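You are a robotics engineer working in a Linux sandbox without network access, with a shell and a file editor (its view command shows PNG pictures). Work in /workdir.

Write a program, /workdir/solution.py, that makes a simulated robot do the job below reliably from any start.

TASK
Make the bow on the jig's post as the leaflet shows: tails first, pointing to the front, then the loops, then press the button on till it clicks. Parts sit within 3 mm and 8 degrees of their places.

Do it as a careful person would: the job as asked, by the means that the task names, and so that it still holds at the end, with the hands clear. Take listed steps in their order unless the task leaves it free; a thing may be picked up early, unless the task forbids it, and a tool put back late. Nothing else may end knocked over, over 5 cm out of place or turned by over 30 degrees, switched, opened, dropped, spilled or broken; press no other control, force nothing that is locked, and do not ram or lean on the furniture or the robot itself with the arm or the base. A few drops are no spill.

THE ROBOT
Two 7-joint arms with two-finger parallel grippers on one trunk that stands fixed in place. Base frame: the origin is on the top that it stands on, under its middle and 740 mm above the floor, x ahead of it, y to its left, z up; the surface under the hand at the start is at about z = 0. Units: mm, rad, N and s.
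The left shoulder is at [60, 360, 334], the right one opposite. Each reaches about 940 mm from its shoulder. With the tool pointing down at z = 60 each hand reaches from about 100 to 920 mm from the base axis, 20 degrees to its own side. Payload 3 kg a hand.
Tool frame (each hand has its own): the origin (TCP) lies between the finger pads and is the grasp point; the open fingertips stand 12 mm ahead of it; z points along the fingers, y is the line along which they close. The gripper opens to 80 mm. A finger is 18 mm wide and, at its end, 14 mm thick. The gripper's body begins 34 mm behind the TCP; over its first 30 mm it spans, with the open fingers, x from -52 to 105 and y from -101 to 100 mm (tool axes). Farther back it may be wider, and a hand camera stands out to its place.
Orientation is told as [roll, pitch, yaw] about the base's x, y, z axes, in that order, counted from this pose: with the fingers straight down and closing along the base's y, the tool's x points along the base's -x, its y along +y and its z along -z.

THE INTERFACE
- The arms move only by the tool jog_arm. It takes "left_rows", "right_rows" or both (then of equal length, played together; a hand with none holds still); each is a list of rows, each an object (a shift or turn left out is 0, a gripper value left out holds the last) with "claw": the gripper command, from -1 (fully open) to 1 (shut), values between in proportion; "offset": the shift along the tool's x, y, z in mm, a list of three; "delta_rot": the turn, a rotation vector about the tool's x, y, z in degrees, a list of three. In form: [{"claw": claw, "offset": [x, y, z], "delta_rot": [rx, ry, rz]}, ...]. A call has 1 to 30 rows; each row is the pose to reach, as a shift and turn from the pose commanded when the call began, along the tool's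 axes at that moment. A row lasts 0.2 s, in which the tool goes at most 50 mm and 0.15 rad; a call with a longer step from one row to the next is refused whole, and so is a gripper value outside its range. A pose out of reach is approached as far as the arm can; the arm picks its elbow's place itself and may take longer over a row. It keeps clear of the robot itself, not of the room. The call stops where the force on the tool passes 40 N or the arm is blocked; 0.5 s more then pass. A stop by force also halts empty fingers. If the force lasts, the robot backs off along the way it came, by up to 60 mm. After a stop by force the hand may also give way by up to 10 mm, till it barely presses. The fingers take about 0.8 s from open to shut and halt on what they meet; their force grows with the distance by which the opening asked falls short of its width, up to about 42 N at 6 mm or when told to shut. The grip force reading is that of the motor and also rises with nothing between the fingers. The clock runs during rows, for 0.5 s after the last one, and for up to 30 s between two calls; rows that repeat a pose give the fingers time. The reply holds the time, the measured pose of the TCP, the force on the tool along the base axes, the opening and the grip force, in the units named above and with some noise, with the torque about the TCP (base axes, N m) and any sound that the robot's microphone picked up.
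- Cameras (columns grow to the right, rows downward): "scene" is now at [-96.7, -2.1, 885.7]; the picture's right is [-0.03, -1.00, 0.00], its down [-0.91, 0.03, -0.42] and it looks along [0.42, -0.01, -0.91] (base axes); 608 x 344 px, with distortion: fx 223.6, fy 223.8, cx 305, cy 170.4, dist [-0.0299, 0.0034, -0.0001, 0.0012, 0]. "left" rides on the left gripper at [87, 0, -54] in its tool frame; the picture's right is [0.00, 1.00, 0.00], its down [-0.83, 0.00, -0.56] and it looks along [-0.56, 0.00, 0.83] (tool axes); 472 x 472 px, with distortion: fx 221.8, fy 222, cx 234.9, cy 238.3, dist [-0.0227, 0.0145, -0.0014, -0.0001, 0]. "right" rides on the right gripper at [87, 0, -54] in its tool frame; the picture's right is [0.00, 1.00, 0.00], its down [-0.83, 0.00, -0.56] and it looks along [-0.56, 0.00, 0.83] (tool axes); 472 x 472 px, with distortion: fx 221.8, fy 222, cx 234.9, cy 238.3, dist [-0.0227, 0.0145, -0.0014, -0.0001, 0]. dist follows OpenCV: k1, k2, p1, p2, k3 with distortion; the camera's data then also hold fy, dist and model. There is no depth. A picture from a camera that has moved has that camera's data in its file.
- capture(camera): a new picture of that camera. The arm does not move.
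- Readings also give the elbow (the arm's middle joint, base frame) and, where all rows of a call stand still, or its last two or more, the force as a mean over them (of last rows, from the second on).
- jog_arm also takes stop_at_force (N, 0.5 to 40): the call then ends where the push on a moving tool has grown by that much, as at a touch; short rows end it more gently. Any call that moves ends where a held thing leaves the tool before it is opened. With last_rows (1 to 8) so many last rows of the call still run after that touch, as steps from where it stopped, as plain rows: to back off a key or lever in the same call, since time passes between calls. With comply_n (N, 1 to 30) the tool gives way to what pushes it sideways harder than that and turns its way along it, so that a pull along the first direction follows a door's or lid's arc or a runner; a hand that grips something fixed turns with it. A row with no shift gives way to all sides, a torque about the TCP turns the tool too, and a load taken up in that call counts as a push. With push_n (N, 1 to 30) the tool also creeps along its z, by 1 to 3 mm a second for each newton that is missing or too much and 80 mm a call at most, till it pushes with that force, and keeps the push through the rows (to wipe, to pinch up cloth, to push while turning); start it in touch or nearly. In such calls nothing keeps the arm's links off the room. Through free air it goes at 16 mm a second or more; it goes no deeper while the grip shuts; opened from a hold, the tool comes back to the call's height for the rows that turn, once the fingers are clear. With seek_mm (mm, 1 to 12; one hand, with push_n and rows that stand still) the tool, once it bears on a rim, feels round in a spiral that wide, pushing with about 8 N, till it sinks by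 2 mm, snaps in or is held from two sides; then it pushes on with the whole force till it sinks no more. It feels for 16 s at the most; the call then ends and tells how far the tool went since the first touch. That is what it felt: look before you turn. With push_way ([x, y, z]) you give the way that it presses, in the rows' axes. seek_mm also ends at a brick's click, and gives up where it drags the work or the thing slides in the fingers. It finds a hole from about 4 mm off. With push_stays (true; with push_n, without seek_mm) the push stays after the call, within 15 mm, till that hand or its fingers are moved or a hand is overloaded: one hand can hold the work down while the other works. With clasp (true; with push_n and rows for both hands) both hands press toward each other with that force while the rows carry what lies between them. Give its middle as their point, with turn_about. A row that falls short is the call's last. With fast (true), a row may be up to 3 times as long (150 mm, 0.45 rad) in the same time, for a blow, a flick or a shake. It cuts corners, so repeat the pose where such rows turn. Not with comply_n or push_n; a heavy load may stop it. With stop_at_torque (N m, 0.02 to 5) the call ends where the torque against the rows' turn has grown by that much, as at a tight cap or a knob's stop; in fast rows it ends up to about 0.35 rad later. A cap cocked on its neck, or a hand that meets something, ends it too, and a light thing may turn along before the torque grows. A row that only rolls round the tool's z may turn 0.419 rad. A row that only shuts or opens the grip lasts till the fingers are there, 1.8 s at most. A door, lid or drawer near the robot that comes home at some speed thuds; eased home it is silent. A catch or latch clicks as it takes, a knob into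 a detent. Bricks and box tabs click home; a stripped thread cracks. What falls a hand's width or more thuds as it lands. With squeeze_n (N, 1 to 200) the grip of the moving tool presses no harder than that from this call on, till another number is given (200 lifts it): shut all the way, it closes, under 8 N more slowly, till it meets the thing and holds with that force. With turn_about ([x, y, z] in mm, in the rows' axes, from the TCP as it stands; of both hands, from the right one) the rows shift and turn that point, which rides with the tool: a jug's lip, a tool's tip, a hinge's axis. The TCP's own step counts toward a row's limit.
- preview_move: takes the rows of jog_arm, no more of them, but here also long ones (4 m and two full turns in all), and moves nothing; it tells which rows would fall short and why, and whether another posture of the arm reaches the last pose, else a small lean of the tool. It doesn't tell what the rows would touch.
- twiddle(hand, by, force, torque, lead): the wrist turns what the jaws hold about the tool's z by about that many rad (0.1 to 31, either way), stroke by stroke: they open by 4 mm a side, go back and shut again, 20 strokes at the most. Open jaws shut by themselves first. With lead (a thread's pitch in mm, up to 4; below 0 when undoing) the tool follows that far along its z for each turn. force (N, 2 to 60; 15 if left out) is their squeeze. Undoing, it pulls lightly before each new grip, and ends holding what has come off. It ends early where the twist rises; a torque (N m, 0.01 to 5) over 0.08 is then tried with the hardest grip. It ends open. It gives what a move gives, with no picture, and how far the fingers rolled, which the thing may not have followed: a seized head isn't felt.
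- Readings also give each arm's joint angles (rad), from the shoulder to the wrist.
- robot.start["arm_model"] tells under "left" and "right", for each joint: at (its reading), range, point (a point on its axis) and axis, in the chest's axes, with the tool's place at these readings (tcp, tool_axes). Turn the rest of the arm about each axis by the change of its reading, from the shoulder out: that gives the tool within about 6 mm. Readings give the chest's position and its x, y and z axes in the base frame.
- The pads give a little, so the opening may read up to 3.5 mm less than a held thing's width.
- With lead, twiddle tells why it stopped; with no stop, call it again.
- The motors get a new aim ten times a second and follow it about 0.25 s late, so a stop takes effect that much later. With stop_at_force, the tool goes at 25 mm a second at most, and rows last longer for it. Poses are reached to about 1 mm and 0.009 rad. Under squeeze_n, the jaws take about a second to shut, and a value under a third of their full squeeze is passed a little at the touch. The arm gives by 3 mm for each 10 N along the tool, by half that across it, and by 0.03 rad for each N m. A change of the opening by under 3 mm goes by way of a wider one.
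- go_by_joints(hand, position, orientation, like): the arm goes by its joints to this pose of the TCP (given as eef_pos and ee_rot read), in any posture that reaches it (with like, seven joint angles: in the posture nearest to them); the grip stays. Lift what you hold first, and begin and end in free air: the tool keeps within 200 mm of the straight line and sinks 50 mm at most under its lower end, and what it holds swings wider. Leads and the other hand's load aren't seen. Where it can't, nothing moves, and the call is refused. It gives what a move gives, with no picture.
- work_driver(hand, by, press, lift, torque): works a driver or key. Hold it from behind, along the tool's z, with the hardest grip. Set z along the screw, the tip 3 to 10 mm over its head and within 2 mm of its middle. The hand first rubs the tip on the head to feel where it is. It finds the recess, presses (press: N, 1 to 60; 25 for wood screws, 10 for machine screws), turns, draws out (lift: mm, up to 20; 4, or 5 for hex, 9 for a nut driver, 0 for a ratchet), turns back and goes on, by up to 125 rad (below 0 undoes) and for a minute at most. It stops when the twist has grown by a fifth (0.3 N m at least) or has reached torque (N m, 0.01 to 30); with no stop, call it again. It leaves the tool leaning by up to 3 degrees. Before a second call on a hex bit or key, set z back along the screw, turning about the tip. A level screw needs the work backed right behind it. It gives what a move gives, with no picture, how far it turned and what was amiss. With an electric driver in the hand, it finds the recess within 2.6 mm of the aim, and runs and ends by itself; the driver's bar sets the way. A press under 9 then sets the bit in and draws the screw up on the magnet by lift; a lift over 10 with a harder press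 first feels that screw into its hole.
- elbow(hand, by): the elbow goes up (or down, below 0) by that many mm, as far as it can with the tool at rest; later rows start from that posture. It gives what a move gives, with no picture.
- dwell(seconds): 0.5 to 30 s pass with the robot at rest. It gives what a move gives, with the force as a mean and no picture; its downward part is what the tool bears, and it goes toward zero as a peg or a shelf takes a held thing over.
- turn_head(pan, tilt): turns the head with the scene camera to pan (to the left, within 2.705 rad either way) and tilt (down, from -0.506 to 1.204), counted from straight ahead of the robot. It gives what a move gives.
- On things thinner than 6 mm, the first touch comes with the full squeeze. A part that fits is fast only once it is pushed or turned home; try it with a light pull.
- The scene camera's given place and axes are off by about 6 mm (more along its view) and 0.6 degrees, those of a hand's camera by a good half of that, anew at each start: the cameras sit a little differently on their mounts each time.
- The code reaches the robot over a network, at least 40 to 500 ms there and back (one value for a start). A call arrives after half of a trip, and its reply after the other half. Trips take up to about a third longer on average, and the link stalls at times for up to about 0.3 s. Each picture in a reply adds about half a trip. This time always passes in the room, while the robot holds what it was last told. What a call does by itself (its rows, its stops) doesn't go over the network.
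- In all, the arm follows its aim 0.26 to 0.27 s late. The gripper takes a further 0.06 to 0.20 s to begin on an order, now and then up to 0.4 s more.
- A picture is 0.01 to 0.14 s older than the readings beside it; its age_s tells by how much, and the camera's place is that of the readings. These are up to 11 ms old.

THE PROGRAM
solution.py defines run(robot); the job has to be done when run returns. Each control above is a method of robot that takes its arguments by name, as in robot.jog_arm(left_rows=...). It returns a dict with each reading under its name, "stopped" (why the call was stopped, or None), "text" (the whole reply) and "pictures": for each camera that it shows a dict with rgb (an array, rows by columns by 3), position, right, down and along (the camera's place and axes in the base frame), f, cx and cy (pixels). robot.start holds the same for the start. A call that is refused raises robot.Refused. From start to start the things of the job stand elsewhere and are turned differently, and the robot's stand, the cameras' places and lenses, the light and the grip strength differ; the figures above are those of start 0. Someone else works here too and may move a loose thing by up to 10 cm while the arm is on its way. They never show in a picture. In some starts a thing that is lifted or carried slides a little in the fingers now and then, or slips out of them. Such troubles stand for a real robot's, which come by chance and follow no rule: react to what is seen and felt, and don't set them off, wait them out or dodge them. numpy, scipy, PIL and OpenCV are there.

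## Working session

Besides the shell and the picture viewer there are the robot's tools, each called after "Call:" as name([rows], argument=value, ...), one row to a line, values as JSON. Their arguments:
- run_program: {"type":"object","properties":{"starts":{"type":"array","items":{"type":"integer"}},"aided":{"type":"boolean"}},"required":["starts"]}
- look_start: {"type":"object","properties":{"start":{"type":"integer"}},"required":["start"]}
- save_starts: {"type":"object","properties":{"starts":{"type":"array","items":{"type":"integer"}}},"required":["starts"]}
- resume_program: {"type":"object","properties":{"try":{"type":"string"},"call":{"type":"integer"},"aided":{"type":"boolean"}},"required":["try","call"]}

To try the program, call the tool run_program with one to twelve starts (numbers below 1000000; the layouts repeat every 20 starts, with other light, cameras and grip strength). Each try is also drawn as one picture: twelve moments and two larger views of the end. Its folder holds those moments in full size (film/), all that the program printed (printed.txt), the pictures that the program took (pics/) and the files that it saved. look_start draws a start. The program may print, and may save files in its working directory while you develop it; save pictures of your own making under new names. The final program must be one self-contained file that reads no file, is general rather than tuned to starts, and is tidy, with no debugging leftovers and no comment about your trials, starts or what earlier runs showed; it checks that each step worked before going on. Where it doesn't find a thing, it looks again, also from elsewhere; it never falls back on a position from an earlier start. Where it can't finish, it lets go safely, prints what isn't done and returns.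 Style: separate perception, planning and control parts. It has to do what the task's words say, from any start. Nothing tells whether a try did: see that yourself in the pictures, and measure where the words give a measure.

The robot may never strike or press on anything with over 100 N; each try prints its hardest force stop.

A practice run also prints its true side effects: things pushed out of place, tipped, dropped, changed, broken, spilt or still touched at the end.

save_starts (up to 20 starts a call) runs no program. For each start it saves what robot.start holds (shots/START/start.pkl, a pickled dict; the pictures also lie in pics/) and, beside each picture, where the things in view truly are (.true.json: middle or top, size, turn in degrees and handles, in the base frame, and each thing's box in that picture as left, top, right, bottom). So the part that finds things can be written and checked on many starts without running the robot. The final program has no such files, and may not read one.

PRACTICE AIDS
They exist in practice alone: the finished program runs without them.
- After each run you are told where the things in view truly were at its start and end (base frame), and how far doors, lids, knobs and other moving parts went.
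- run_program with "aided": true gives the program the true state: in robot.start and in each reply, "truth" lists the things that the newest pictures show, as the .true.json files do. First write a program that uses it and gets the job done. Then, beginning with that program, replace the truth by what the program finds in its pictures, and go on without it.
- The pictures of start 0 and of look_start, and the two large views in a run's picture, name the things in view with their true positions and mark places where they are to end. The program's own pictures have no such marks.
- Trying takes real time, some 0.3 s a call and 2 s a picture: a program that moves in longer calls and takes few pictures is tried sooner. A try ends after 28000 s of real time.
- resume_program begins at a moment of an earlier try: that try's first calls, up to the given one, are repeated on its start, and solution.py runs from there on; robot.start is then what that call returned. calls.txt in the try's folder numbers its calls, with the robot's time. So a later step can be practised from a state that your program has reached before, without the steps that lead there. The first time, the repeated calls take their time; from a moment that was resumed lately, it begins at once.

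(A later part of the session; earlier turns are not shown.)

```bash
cd /workdir; cat dev/src/c_plan.py
```

```text
# ======================================================================================
# Planning
# ======================================================================================

OPEN = 80.0             # widest opening of the fingers
HOVER = 55.0            # height above a grasp from which the hand looks and goes down
POST_GAP = 9.0          # gap between the post's top and a part held over it
TRAVEL_FLOOR = 52.0     # whatever travels stays above any part that lies on the table
BASE_GUARD = 106.0      # the robot keeps its hands this far from the arms' base axes
ROBOT_COLUMNS = [Column(SHOULDERS["left"], 80, 2000), Column(SHOULDERS["right"], 80, 2000),
                 Column(np.zeros(3), 60, 2000)]


@dataclass(frozen=True)
class Grasp:
    """A way to hold a part: on its hub, or across one of its bands to shift it.

    A grasp of no width is the shut fingers set beside the hub, to slide the part along.
    """

    twist: float            # the hand's yaw less the part's heading
    lean: float
    anchor: tuple           # the point between the fingertips, in the part's frame
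    width: float
    cost: float

    @property
    def on_hub(self):
        return self.anchor[:2] == (0, 0)

    @property
    def opening(self):
        return self.width + 14 if self.width else 0.0

    @property
    def release(self):
        return self.width + 7

    def pose(self, side, part):
        """The hand's pose when it holds the part so; the pads' lowest edge is at the anchor."""
        offset = 6 * float(np.clip(self.lean / 30, -1, 1))
        rise = (9 - abs(offset)) * math.sin(math.radians(abs(self.lean)))
        place = part.to_world(np.array(self.anchor, float)) + (0, 0, rise)
        pose = Pose.putting(np.array([-offset, 0, 12]), place, part.heading + self.twist, self.lean)
        return wound(side, pose)


@dataclass(frozen=True, eq=False)
class Plan:
    """Take the part with this hand and grasp, and bring it to the goal."""

    side: str
    grasp: Grasp
    part: Part
    goal: Part
    onto_post: bool
    cost: float


@lru_cache(maxsize=None)
def grasps_for(kind):
    """Every grasp worth trying. Leaning lets the palm pass the post and shows the eyelet."""
    if kind is BUTTON:
        return [Grasp(twist, lean, (0, 0, 11), 24, 0.3 * abs(lean - 15))
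                for twist in (0, 180) for lean in (-15, 0, 15, 30)]
    best_lean = 40 if kind is TAILS else 25
    grasps = [Grasp(flip + turn, lean, (0, 0, 2), 22, 0.5 * abs(turn) + 0.5 * abs(lean - best_lean))
              for flip in (0, 180) for turn in (0, 10, -10, 20, -20, 30, -30, 45, -45)
              for lean in (-12, 0, 10, 18, 25, 30, 35, 40, 45)]
    for band, flip, lean in itertools.product(kind.bands, (0, 180), (0, 25, 35, 45)):
        x, y, _ = about_z(band) @ (0.74 * kind.reach, 0, 0)
        grasps.append(Grasp(band + flip, lean, (x, y, 2), 2 * kind.half_width, 45 + 0.2 * lean))
    return grasps


def wrist_turn(side, pose):
    """How far the wrist's last joint is from the middle of its range, roughly."""
    return pose.yaw - heading_of(pose.wrist - SHOULDERS[side]) + 45 * SIDES[side]


def wound(side, pose):
    """The same pose, with the yaw that the wrist reaches without passing its stop."""
    turn = wrist_turn(side, pose)
    return replace(pose, yaw=pose.yaw + wrap(turn) - turn)


def base_distance(points):
    return min(flat_distance(points, shoulder).min() for shoulder in SHOULDERS.values())


def strain(side, pose):
    """How awkward the pose is for that arm; infinite where it is out of reach."""
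    arm = pose.wrist - SHOULDERS[side]
    length, radius, turn = np.linalg.norm(arm), math.hypot(*arm[:2]), abs(wrist_turn(side, pose))
    gap = base_distance(pose.to_world(hand_points(OPEN, 30))) - BASE_GUARD
    if length > 795 or radius < 150 or turn > 168 or gap < 0:
        return math.inf
    return (0.3 * max(0, length - 680) + 0.25 * max(0, 290 - radius) + 0.03 * turn
            + 0.8 * max(0, turn - 130) + 0.8 * max(0, 15 - gap))


def lift_needed(points, obstacles, floor):
    """How far the points must rise to be clear; obstacles are (top function, margin, headroom)."""
    top = np.full(points.shape[:-1], floor)
    for top_of, margin, headroom in obstacles:
        top = np.maximum(top, top_of(points, margin) + headroom)
    return (top - points[..., 2]).max(-1)


def hand_fits(world, part, grasp, pose):
    """Whether the open hand can come down round a part on the table."""
    obstacles = [(thing.top, 7, 4) for thing in (world.leaflet, world.board, world.post, *world.others(part.kind))]
    obstacles.append((part.bands_top, 0.5, 0.5))
    return all(lift_needed(pose.to_world(hand_points(opening, 6)), obstacles, 1.0) <= 0
               for opening in ((grasp.opening, grasp.width) if grasp.on_hub else (grasp.opening,)))


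def drop_onto_seat(world, goal, grasp, pose):
    """How far above its seat the hand has to let the part go."""
    obstacles = [(world.post.top, 2.5, 2), (world.leaflet.top, 7, 4)]
    obstacles += [(other.top, 0.5, 0) for other in world.stacked.values() if other.kind is not goal.kind]
    return max(0.0, lift_needed(pose.to_world(hand_points(grasp.release, 6)), obstacles, 0.0))


def ways_to_pick(world, part):
    """Each (cost, side, grasp, part) with which a hand can take the part from where it lies."""
    turned = [part] if part.kind.bands else [replace(part, heading=h) for h in range(0, 180, 15)]
    for side, lying, grasp in itertools.product(SIDES, turned, grasps_for(part.kind)):
        crossing = max(0.0, (world.post.centre[1] - part.base[1]) * SIDES[side])
        cost = grasp.cost + strain(side, grasp.pose(side, lying)) + 0.1 * crossing
        if cost < math.inf:
            yield cost, side, grasp, lying


class Planner:
    """Finds the plans for one kind of part, best first."""

    def __init__(self, world, kind):
        self.world, self.kind = world, kind
        self.seatings = {}

    def ways_to_seat(self, side, grasp):
        """Each (cost, goal) with which a part held in that grasp can be put on the post."""
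        if (side, grasp) not in self.seatings:
            kind, ways = self.kind, []
            usable = grasp.on_hub and (kind is not TAILS or abs(grasp.twist) < 90)
            longest_drop = 2.0 if kind in (TAILS, BUTTON) else 13.0
            for turn in ((0,) if kind is TAILS else (0, 180)) if usable else ():
                goal = self.world.seated(kind, kind.heading + turn)
                pose = grasp.pose(side, goal)
                cost = strain(side, pose)
                drop = drop_onto_seat(self.world, goal, grasp, pose) if cost < math.inf else math.inf
                if drop <= longest_drop:
                    ways.append((cost + 1.5 * drop, self.world.seated(kind, goal.heading, drop)))
            self.seatings[side, grasp] = ways
        return self.seatings[side, grasp]

    def direct_plans(self, part, dearest=math.inf):
        plans = []
        for cost, side, grasp, lying in ways_to_pick(self.world, part):
            for extra, goal in self.ways_to_seat(side, grasp):
                swing = abs(grasp.pose(side, goal).yaw - grasp.pose(side, lying).yaw)
                plans.append(Plan(side, grasp, lying, goal, True, cost + extra + 0.04 * swing))
        for plan in sorted(plans, key=lambda plan: plan.cost):
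            pose = plan.grasp.pose(plan.side, plan.part)
            if plan.cost <= dearest and hand_fits(self.world, plan.part, plan.grasp, pose):
                yield plan

    def is_free(self, spot, margin):
        """Whether the part could lie there: on the table among the other things, touching none."""
        world, others = self.world, self.world.others(self.kind)
        landmarks = [world.loose[self.kind].base, *SHOULDERS.values(), *(other.base for other in others),
                     *world.leaflet.to_world(grid([0], [-Leaflet.HALF_WIDTH, Leaflet.HALF_WIDTH], [0]))]
        table = cv2.convexHull(np.float32(landmarks)[:, :2].copy())
        if cv2.pointPolygonTest(table, (spot.base[0], spot.base[1]), True) < -50:
            return False
        obstacles = [(thing.top, margin, 0) for thing in (world.leaflet, world.board, *ROBOT_COLUMNS, *others)]
        return lift_needed(spot.underside(), obstacles, 0.0) <= 0

    def is_handy(self, spot):
        return next(self.direct_plans(spot, EASY_COST), None) is not None

    def free_spots(self, part):
        """Places near the part where it could be put down, the nearest first."""
        shifts = grid(span(-240, 240, 40), span(-240, 240, 40), np.arange(-180, 180, 30) if self.kind.bands else [0])
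        for x, y, turn in sorted(shifts, key=lambda shift: math.hypot(*shift[:2]) + 0.4 * abs(shift[2])):
            spot = Part(self.kind, at_height(part.base + (x, y, 0), 0.0), part.heading + turn)
            if base_distance(spot.base) > 220 and self.is_free(spot, 18):
                yield spot

    def shifting_plans(self, part, on_hub):
        """Plans that put the part down where it is easy to take for the post."""
        picks = [(cost, side, grasp, lying) for cost, side, grasp, lying in ways_to_pick(self.world, part)
                 if grasp.on_hub == on_hub and hand_fits(self.world, lying, grasp, grasp.pose(side, lying))]
        picks = sorted(picks, key=lambda way: way[0])[:40]
        for spot in filter(self.is_handy, itertools.islice(self.free_spots(part), 150 if picks else 0)):
            plans = [Plan(side, grasp, lying, goal, False, cost + strain(side, grasp.pose(side, goal)))
                     for cost, side, grasp, lying in picks
                     for goal in [replace(spot, heading=spot.heading + lying.heading - part.heading)]]
            plans = (plan for plan in sorted(plans, key=lambda plan: plan.cost) if plan.cost < HARD_COST + 30
                     and hand_fits(self.world, plan.goal, plan.grasp, plan.grasp.pose(plan.side, plan.goal)))
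            yield from itertools.islice(plans, 2)

    def sliding_plans(self, part):
        """Plans that slide a part out of a corner, with the shut fingers on its hub."""
        for distance in (40, 60, 80) if self.kind.bands else ():
            plans = []
            for way, (flip, lean), side in itertools.product(range(0, 360, 15), ((180, -15), (0, 15)), SIDES):
                x, y, _ = about_z(way) @ (-HUB_RADIUS - 16, 0, 0)
                grasp = Grasp(way + flip, lean, (x, y, 3), 0, 0)
                goal = replace(part, base=part.to_world(about_z(way) @ (distance, 0, 0)))
                cost = sum(strain(side, grasp.pose(side, place)) for place in (part, goal))
                plans.append(Plan(side, grasp, part, goal, False, cost + 20 * abs(math.cos(math.radians(way)))))
            for plan in sorted((plan for plan in plans if plan.cost < math.inf), key=lambda plan: plan.cost):
                places = [replace(part, base=base) for base in np.linspace(part.base, plan.goal.base, 5)]
                if (all(self.is_free(place, 8) for place in places[1:])
                        and all(hand_fits(self.world, place, plan.grasp, plan.grasp.pose(plan.side, place))
                                for place in places) and self.is_handy(plan.goal)):
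                    yield plan

    def plans(self, part):
        return itertools.chain(itertools.islice(self.direct_plans(part, HARD_COST), 12),
                               itertools.islice(self.shifting_plans(part, True), 10),
                               itertools.islice(self.shifting_plans(part, False), 10),
                               itertools.islice(self.sliding_plans(part), 10),
                               itertools.islice(self.direct_plans(part), 24))


EASY_COST, HARD_COST = 45.0, 75.0


def route(world, start, goal, load=None):
    """Poses from start to goal, up and over whatever is in the way; load is in the tool's frame."""
    cloud = hand_points(OPEN, 18) if load is None else np.vstack([hand_points(OPEN, 18), load])
    carried = len(cloud) - (0 if load is None else len(load))
    obstacles = [(thing.top, 14, 12) for thing in (world.post, *world.stacked.values()) if thing]
    obstacles += [(world.leaflet.top, 24, 15)] if world.leaflet else []
    guard = min(BASE_GUARD + 10, *(base_distance(pose.to_world(cloud[:carried])) for pose in (start, goal)))
    shares = np.linspace(0, 1, 21)
    best_cost, best = math.inf, [start, goal]
    detours = [np.zeros(3)] + [about_z(a) @ (r, 0, 0) for r in (60, 140) for a in range(0, 360, 45)]
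    for detour, (begin, end) in itertools.product(detours, ((0, 1), (0, 0.6), (0.4, 1), (0.3, 0.7))):
        way = [at_height(start.towards(goal, s).tcp + detour * math.sin(math.pi * s), 0) for s in shares]
        cost = 0.25 * np.linalg.norm(np.diff(way, axis=0), axis=1).sum() + 10 * (1 - end + begin)
        if cost + max(start.tcp[2], goal.tcp[2]) >= best_cost:
            continue
        poses = [replace(start.towards(goal, turned), tcp=place)
                 for place, turned in zip(way, np.interp(shares, (begin, end), (0, 1)))]
        points = np.array([pose.to_world(cloud) for pose in poses])
        cost += 20 * max(0, guard - 1 - base_distance(points[:, :carried]))
        if load is not None:
            cost += 20 * max(0, *(column.radius + 15 - flat_distance(points[:, carried:], column.centre).min()
                                  for column in ROBOT_COLUMNS))
        need = lift_needed(points, obstacles, TRAVEL_FLOOR)
        need = np.max([need, np.r_[need[1:], 0], np.r_[0, need[:-1]]], axis=0)
        need[0], need[-1] = max(need[0], start.tcp[2]), max(need[-1], goal.tcp[2])
        heights = np.minimum(np.maximum.accumulate(need), np.maximum.accumulate(need[::-1])[::-1])
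        heights = np.max(heights - 400 * np.abs(shares - shares[:, None]), axis=1)
        cost += heights.max()
        if cost < best_cost:
            best_cost, best = cost, [pose.shifted(z=z) for pose, z in zip(poses, heights)] + [goal]
    return best


def over_goal(world, plan):
    """The pose from which the hand goes straight down to the plan's goal."""
    pose = plan.grasp.pose(plan.side, plan.goal)
    return pose.shifted(z=POST_TOP + POST_GAP - plan.goal.base[2] if plan.onto_post else HOVER)


def whole_path(world, plan, start):
    """The few poses that outline a plan, for asking the robot whether it can reach them."""
    grip = plan.grasp.pose(plan.side, plan.part)
    hover, over = grip.shifted(z=HOVER), over_goal(world, plan)
    come = route(world, start, hover)
    carry = route(world, hover, over, grip.to_tool(plan.part.underside()))
    return [*come[:-1:2], hover, grip, *carry[:-1:2], over, plan.grasp.pose(plan.side, plan.goal)]


def lookout(side, place, height=340.0):
    """A pose from which the hand's camera sees the table round that place."""
    return wound(side, Pose(at_height(place, height) + (65, 0, 0), 0.0, 20.0))


def parking(side, busy_y):
    """A pose out of the way of the other arm, which works at that y and on its own side of it."""
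    sign, shoulder = SIDES[side], SHOULDERS[side]
    sideways = np.clip(sign * (busy_y - shoulder[1]) + 400, -80, 310)
    heading = sign * math.degrees(math.asin(sideways / 380))
    return Pose(at_height(shoulder + about_z(heading) @ (380, 0, 0), 340.0), heading, 0.0)
```

```bash
cd /workdir; cat dev/src/d_control.py; cat dev/src/e_task0.py
```

```text
# ======================================================================================
# Control
# ======================================================================================

CALL_BUDGET = 1500
HUB_SQUEEZE, BUTTON_SQUEEZE = 25, 200


class GiveUp(Exception):
    """The job can't be finished; the message tells why."""


class Link:
    """The connection to the robot; it keeps the latest readings."""

    def __init__(self, robot):
        self.robot, self.readings, self.calls_left = robot, robot.start, CALL_BUDGET

    def ask(self, control, **arguments):
        self.calls_left -= 1
        if self.calls_left < 0:
            raise GiveUp("it took too many moves")
        return getattr(self.robot, control)(**arguments)

    def act(self, control, **arguments):
        self.readings = self.ask(control, **arguments)
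        return self.readings

    def picture(self, camera):
        return self.ask("capture", camera=camera)["pictures"][camera]


class Arm:
    """Moves of one arm, given as poses in the base frame."""

    def __init__(self, link, side):
        self.link, self.side = link, side
        self.yaw = wound(side, Pose(self.tcp, math.degrees(self.reading("ee_rot")[2]), 0.0)).yaw
        self.heard = ""

    def reading(self, name):
        return self.link.readings[f"{self.side}_{name}"]

    @property
    def tcp(self):
        return np.array(self.reading("eef_pos"), float)

    @property
    def axes(self):
        return Rotation.from_euler("xyz", self.reading("ee_rot")).as_matrix() @ FINGERS_DOWN

    @property
    def opening(self):
        return self.reading("grip_width")

    @property
    def pose(self):
        _, lean, yaw = np.degrees(self.reading("ee_rot"))
        return Pose(self.tcp, self.yaw + wrap(yaw - self.yaw), lean)

    def row(self, pose):
        turn = Rotation.from_matrix(self.axes.T @ pose.axes).as_rotvec(degrees=True)
        return {"offset": ((pose.tcp - self.tcp) @ self.axes).tolist(), "delta_rot": turn.tolist()}

    def jog(self, rows, **options):
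        """Play the rows; returns why they were stopped, or None."""
        reply = self.link.act("jog_arm", **{f"{self.side}_rows": rows}, **options)
        self.heard += "".join(line for line in reply["text"].splitlines() if line.startswith("heard"))
        return reply["stopped"]

    def can_follow(self, poses):
        reply = self.link.ask("preview_move", **{f"{self.side}_rows": [self.row(pose) for pose in poses]})
        return f"{self.side} hand would fall short" not in reply

    def follow(self, poses, step=42.0, opening=None, **options):
        """Go through the poses; returns whether the hand got to the last one."""
        steps = self.even_steps([self.pose, *poses], step)
        for first in range(0, len(steps), 22):
            chunk = steps[first:first + 22]
            rows = [self.row(pose) for pose in chunk]
            if opening is not None:
                rows[0]["claw"] = self.claw(opening)
            stopped = self.jog(rows + rows[-1:], **options)
            self.yaw = min(chunk, key=lambda pose: self.distance_to(pose, 2.0)).yaw
            if stopped or self.distance_to(chunk[-1], 1.5) > 6:
                return False
        return True

    def distance_to(self, pose, mm_per_degree):
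        turn = math.degrees(Rotation.from_matrix(self.axes.T @ pose.axes).magnitude())
        return np.linalg.norm(pose.tcp - self.tcp) + mm_per_degree * turn

    @staticmethod
    def even_steps(poses, step):
        """Poses along the path that are near enough to each other for one row each."""
        lengths = [max(np.linalg.norm(b.tcp - a.tcp) / step, math.hypot(b.yaw - a.yaw, b.lean - a.lean) / 7.4)
                   for a, b in zip(poses, poses[1:])]
        marks = np.r_[0, np.cumsum(np.maximum(lengths, 1e-6))]
        steps = []
        for mark in np.linspace(0, marks[-1], math.ceil(marks[-1]) + 1)[1:]:
            leg = min(np.searchsorted(marks, mark), len(poses) - 1) - 1
            steps.append(poses[leg].towards(poses[leg + 1], (mark - marks[leg]) / (marks[leg + 1] - marks[leg])))
        return steps

    def settle(self, pose):
        """Go to a near pose, and correct what is left over."""
        for _ in range(3):
            if not self.follow([pose], step=20):
                return False
            if self.distance_to(pose, 0.5) < 0.6:
                break
        return True

    def feel_down(self, pose, force, step=4.0, **options):
        """Go down to the pose till something is touched; returns how far above it the hand ended."""
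        self.follow([pose], step=step, stop_at_force=force, **options)
        return self.tcp[2] - pose.tcp[2]

    def rise(self, height):
        return self.follow([self.pose.shifted(z=height)], step=20)

    @staticmethod
    def claw(opening):
        return float(np.clip(1 - 2 * opening / OPEN, -1, 1))

    def open(self, opening):
        self.jog([{"claw": self.claw(opening)}])

    def shut(self, force):
        self.jog([{"claw": 1.0}], squeeze_n=force)

    def raise_elbow(self):
        """Undo the sideways swing that the elbow takes on near the arm's base."""
        if abs(self.reading("joint angles")[2]) > 0.5:
            self.link.act("elbow", hand=self.side, by=300)


import pickle, time
LOG = []
NAMES = {"banded ribbon tails": TAILS, "snowflake ribbon loops": SNOWFLAKE, "red striped ribbon loops": STRIPED,
         "dotted ribbon loops": DOTTED, "small lime ribbon loops": LIME, "red bow button": BUTTON}
class Spy:
    def __init__(s, robot):
        s.r = robot; s.start = robot.start; s.Refused = robot.Refused; s.T = {}; s.last = robot.start; s.tag = ''; s.note(robot.start)
        for c, p in robot.start['pictures'].items(): LOG.append(dict(tag='start', cam=c, pic=p, read={k: v for k, v in s.last.items() if k not in ('pictures',)}, truth=dict(s.T)))
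    def note(s, r):
        for t in r.get('truth', []): s.T[t['name']] = t
    def __getattr__(s, name):
        def f(**k):
            r = getattr(s.r, name)(**k); s.note(r)
            if 'left_eef_pos' in r: s.last = r
            if name == 'capture':
                LOG.append(dict(tag=s.tag, cam=k['camera'], pic=r['pictures'][k['camera']], read={k: v for k, v in s.last.items() if k not in ('pictures', 'arm_model')}, truth={t['name']: t for t in r.get('truth', [])}, seen=dict(s.T)))
            if name == 'preview_move' and 'every row' not in r['text']: print('      preview:', r['text'].replace('\n', ' ')[:200])
            if name != 'preview_move' and r.get('stopped') and 'as much as was asked' not in r['stopped']: print('      STOP', r['stopped'][:150])
            if 'heard' in r['text']: print('      ', [l for l in r['text'].splitlines() if 'heard' in l])
            return r
        return f
    def part(s, kind):
        t = [s.T.get(n) for n, k in NAMES.items() if k is kind][0]
        if t is None: return None
        h = t['yaw'] + (90 if kind is TAILS else 0)
        p = at_height(t['centre'], t['centre'][2] - t['size'][2] / 2) + (about_z(h) @ (56, 0, 0) if kind is TAILS else 0)
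        if p[2] < 3: p[2] = 0
        return Part(kind, p, h)
    def show(s, kind):
        t = [s.T.get(n) for n, k in NAMES.items() if k is kind][0]; p = s.part(kind)
        return f"{np.round(p.base,1)} h {p.heading} tilt {t['tilt']} z {t['foot_top_z']}"

class Job:
    def __init__(self, robot):
        self.spy = robot
        self.link = Link(robot); self.world = World()
        self.arms = {side: Arm(self.link, side) for side in SIDES}
    def snap(self, side, tag):
        self.spy.tag = tag; self.link.picture(side)
    def go(self, arm, pose, load=None, opening=None):
        path = route(self.world, arm.pose, pose, load)
        ok = arm.follow(path, opening=opening)
        if not ok: print('   go failed', arm.side, arm.tcp, arm.pose.yaw, arm.pose.lean, 'wanted', pose, arm.reading('joint angles'))
        return ok
    def park(self, arm, y):
        pose = parking(arm.side, y)
        if arm.distance_to(pose, 1) > 40:
            if not self.go(arm, pose, opening=OPEN): print('   park failed')
            q = arm.reading('joint angles'); arm.raise_elbow()
            if abs(q[2]) > .5: print('   elbow', q, '->', arm.reading('joint angles'))
    def survey(self):
        w, T = self.world, self.spy.T
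        p = at_height(T['green bow back']['centre'], 0)
        w.post = Column(p, POST_RADIUS, POST_TOP); w.board = Board(p - (25, 0, 0), 0)
        t = T['bow leaflet']; w.leaflet = Leaflet(at_height(t['centre'], 0) - about_z(t['yaw'] + 90) @ (96, 0, 0), t['yaw'] + 90)
        for side, arm in self.arms.items():
            arm.follow([Pose(at_height(arm.tcp, 340), arm.pose.yaw, 0), lookout(side, p + (20, 290 * SIDES[side], 0))])
        for side in SIDES: self.snap(side, 'survey')
        self.snap('scene', 'survey')
        for k in RECIPE: w.loose[k] = self.spy.part(k)
        for side, other in (('right', 'left'), ('left', 'right')):
            arm = self.arms[side]; self.park(self.arms[other], p[1])
            for turn in (-45, 45):
                self.go(arm, wound(side, Pose(at_height(p, 122), turn - 30 * SIDES[side], 10))); self.snap(side, 'post')
    def choose(self, part):
        t = time.process_time()
        for plan in Planner(self.world, part.kind).plans(part):
            arm = self.arms[plan.side]; other = self.arms['left' if plan.side == 'right' else 'right']
            ys = (self.world.post.centre[1], part.base[1])
            self.park(other, min(ys) if plan.side == 'left' else max(ys))
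            g = plan.grasp
            print(f'   plan {plan.side} twist {g.twist} lean {g.lean} anchor {np.round(g.anchor)} post {plan.onto_post} goal {np.round(plan.goal.base,1)} {plan.goal.heading:.0f} cost {plan.cost:.0f} cpu {time.process_time()-t:.1f}')
            if arm.can_follow(whole_path(self.world, plan, arm.pose)): return plan
        raise GiveUp('no plan')
    def add(self, kind):
        w = self.world
        for attempt in range(6):
            part = w.loose[kind]; print(kind.name, np.round(part.base), part.heading)
            plan = self.choose(part); arm = self.arms[plan.side]; g = plan.grasp
            if not self.go(arm, g.pose(arm.side, plan.part).shifted(z=HOVER), opening=OPEN): continue
            self.snap(arm.side, 'hover ' + kind.name)
            seen = w.loose[kind] = self.spy.part(kind)
            if np.linalg.norm(seen.base - part.base) > 8 or (kind.bands and abs(wrap(seen.heading - part.heading)) > 5): print('   MOVED'); continue
            part = seen if kind.bands else replace(seen, heading=plan.part.heading)
            grip = g.pose(arm.side, part)
            arm.follow([grip.shifted(z=30)], step=10, opening=g.opening); arm.settle(grip.shifted(z=22))
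            left = arm.feel_down(grip, 4)
            print(f'   down: {left:.1f} above', np.round(arm.tcp - grip.tcp, 1), arm.reading('joint angles'))
            if not g.width:
                arm.follow([grip.shifted(*(plan.goal.base - plan.part.base) * 1.12)], step=4, stop_at_force=8); print('   pushed', arm.tcp, self.spy.show(kind))
                arm.follow([arm.pose.shifted(*(plan.goal.base - plan.part.base) * -.1)]); arm.rise(HOVER); self.snap(arm.side, 'put ' + kind.name); w.loose[kind] = self.spy.part(kind); continue
            arm.shut(BUTTON_SQUEEZE if kind is BUTTON else HUB_SQUEEZE); self.snap(arm.side, 'shut ' + kind.name)
            print('   shut', arm.opening, self.spy.show(kind))
            if abs(arm.opening - g.width) > 5:
                arm.open(g.opening); arm.rise(HOVER); w.loose[kind] = self.spy.part(kind); continue
            now = self.spy.part(kind); held = arm.pose; hub = held.to_tool(now.base)
            twist = g.twist - (wrap(now.heading - part.heading) + part.heading + g.twist - held.yaw + 180) % 360 + 180 if kind.bands else g.twist
            load = held.to_tool(now.underside())
            aim = lambda: wound(arm.side, Pose.putting(hub, plan.goal.base, plan.goal.heading + twist, held.lean))
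            lift = POST_TOP + POST_GAP - plan.goal.base[2] if plan.onto_post else HOVER
            arm.rise(HOVER)
            ok = self.go(arm, aim().shifted(z=lift), load)
            self.snap(arm.side, 'over ' + kind.name); print('   over', arm.opening, self.spy.show(kind), 'slid', np.round(arm.pose.to_tool(self.spy.part(kind).base) - hub, 1), arm.reading('joint angles'))
            if arm.opening < g.width - 6:
                print('   LOST'); self.go(arm, lookout(arm.side, self.spy.part(kind).base, 250), opening=OPEN); self.snap(arm.side, 'lost ' + kind.name); print('   ', self.spy.show(kind))
                w.loose[kind] = self.spy.part(kind); continue
            if not ok: raise GiveUp('carry failed')
            if plan.onto_post:
                h2 = arm.pose.to_tool(self.spy.part(kind).base)
                if np.linalg.norm(h2 - hub) > 2: hub = h2; print('   SLID')
                hub = hub * (1, 0, 1)
                arm.settle(aim().shifted(z=lift - 3))
                left = arm.feel_down(aim(), 3.5 if kind is BUTTON else 6, 3)
                print(f'   on post: {left:.1f} above', self.spy.show(kind))
                if left > 4:
                    left = arm.feel_down(aim(), 10, 2, comply_n=2); print(f'   comply: {left:.1f} above', self.spy.show(kind))
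                if kind is BUTTON:
                    for f in (12, 20):
                        if 'snap' in arm.heard: break
                        print('   press', arm.feel_down(arm.pose.shifted(z=-8), f, 1.5), self.spy.show(kind))
            else:
                print('   put down', arm.feel_down(aim().shifted(z=-1), 4))
            arm.open(g.release); arm.follow([arm.pose.shifted(z=max(20, 105 - plan.goal.base[2]) if plan.onto_post else HOVER)], step=8)
            arm.follow([arm.pose.shifted(z=15)], opening=OPEN)
            self.snap(arm.side, ('seated ' if plan.onto_post else 'put ') + kind.name); print('   released', self.spy.show(kind))
            if plan.onto_post:
                w.stacked[kind] = w.seated(kind); del w.loose[kind]
                if abs(arm.reading('joint angles')[2]) > 1.5: self.park(arm, w.post.centre[1])
                return
            w.loose[kind] = self.spy.part(kind)
        raise GiveUp('attempts')

def run(robot):
    spy = Spy(robot); job = Job(spy)
    try:
        job.survey()
        for kind in RECIPE: job.add(kind)
        print('DONE', [(k.name[:4], wrap(spy.part(k).heading - k.heading, k.period), spy.part(k).base[2] - k.seat) for k in RECIPE], 'calls', CALL_BUDGET - job.link.calls_left)
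    except GiveUp as e:
        print('GAVE UP', e)
    finally:
        pickle.dump(LOG, open('log.pkl', 'wb'))
```

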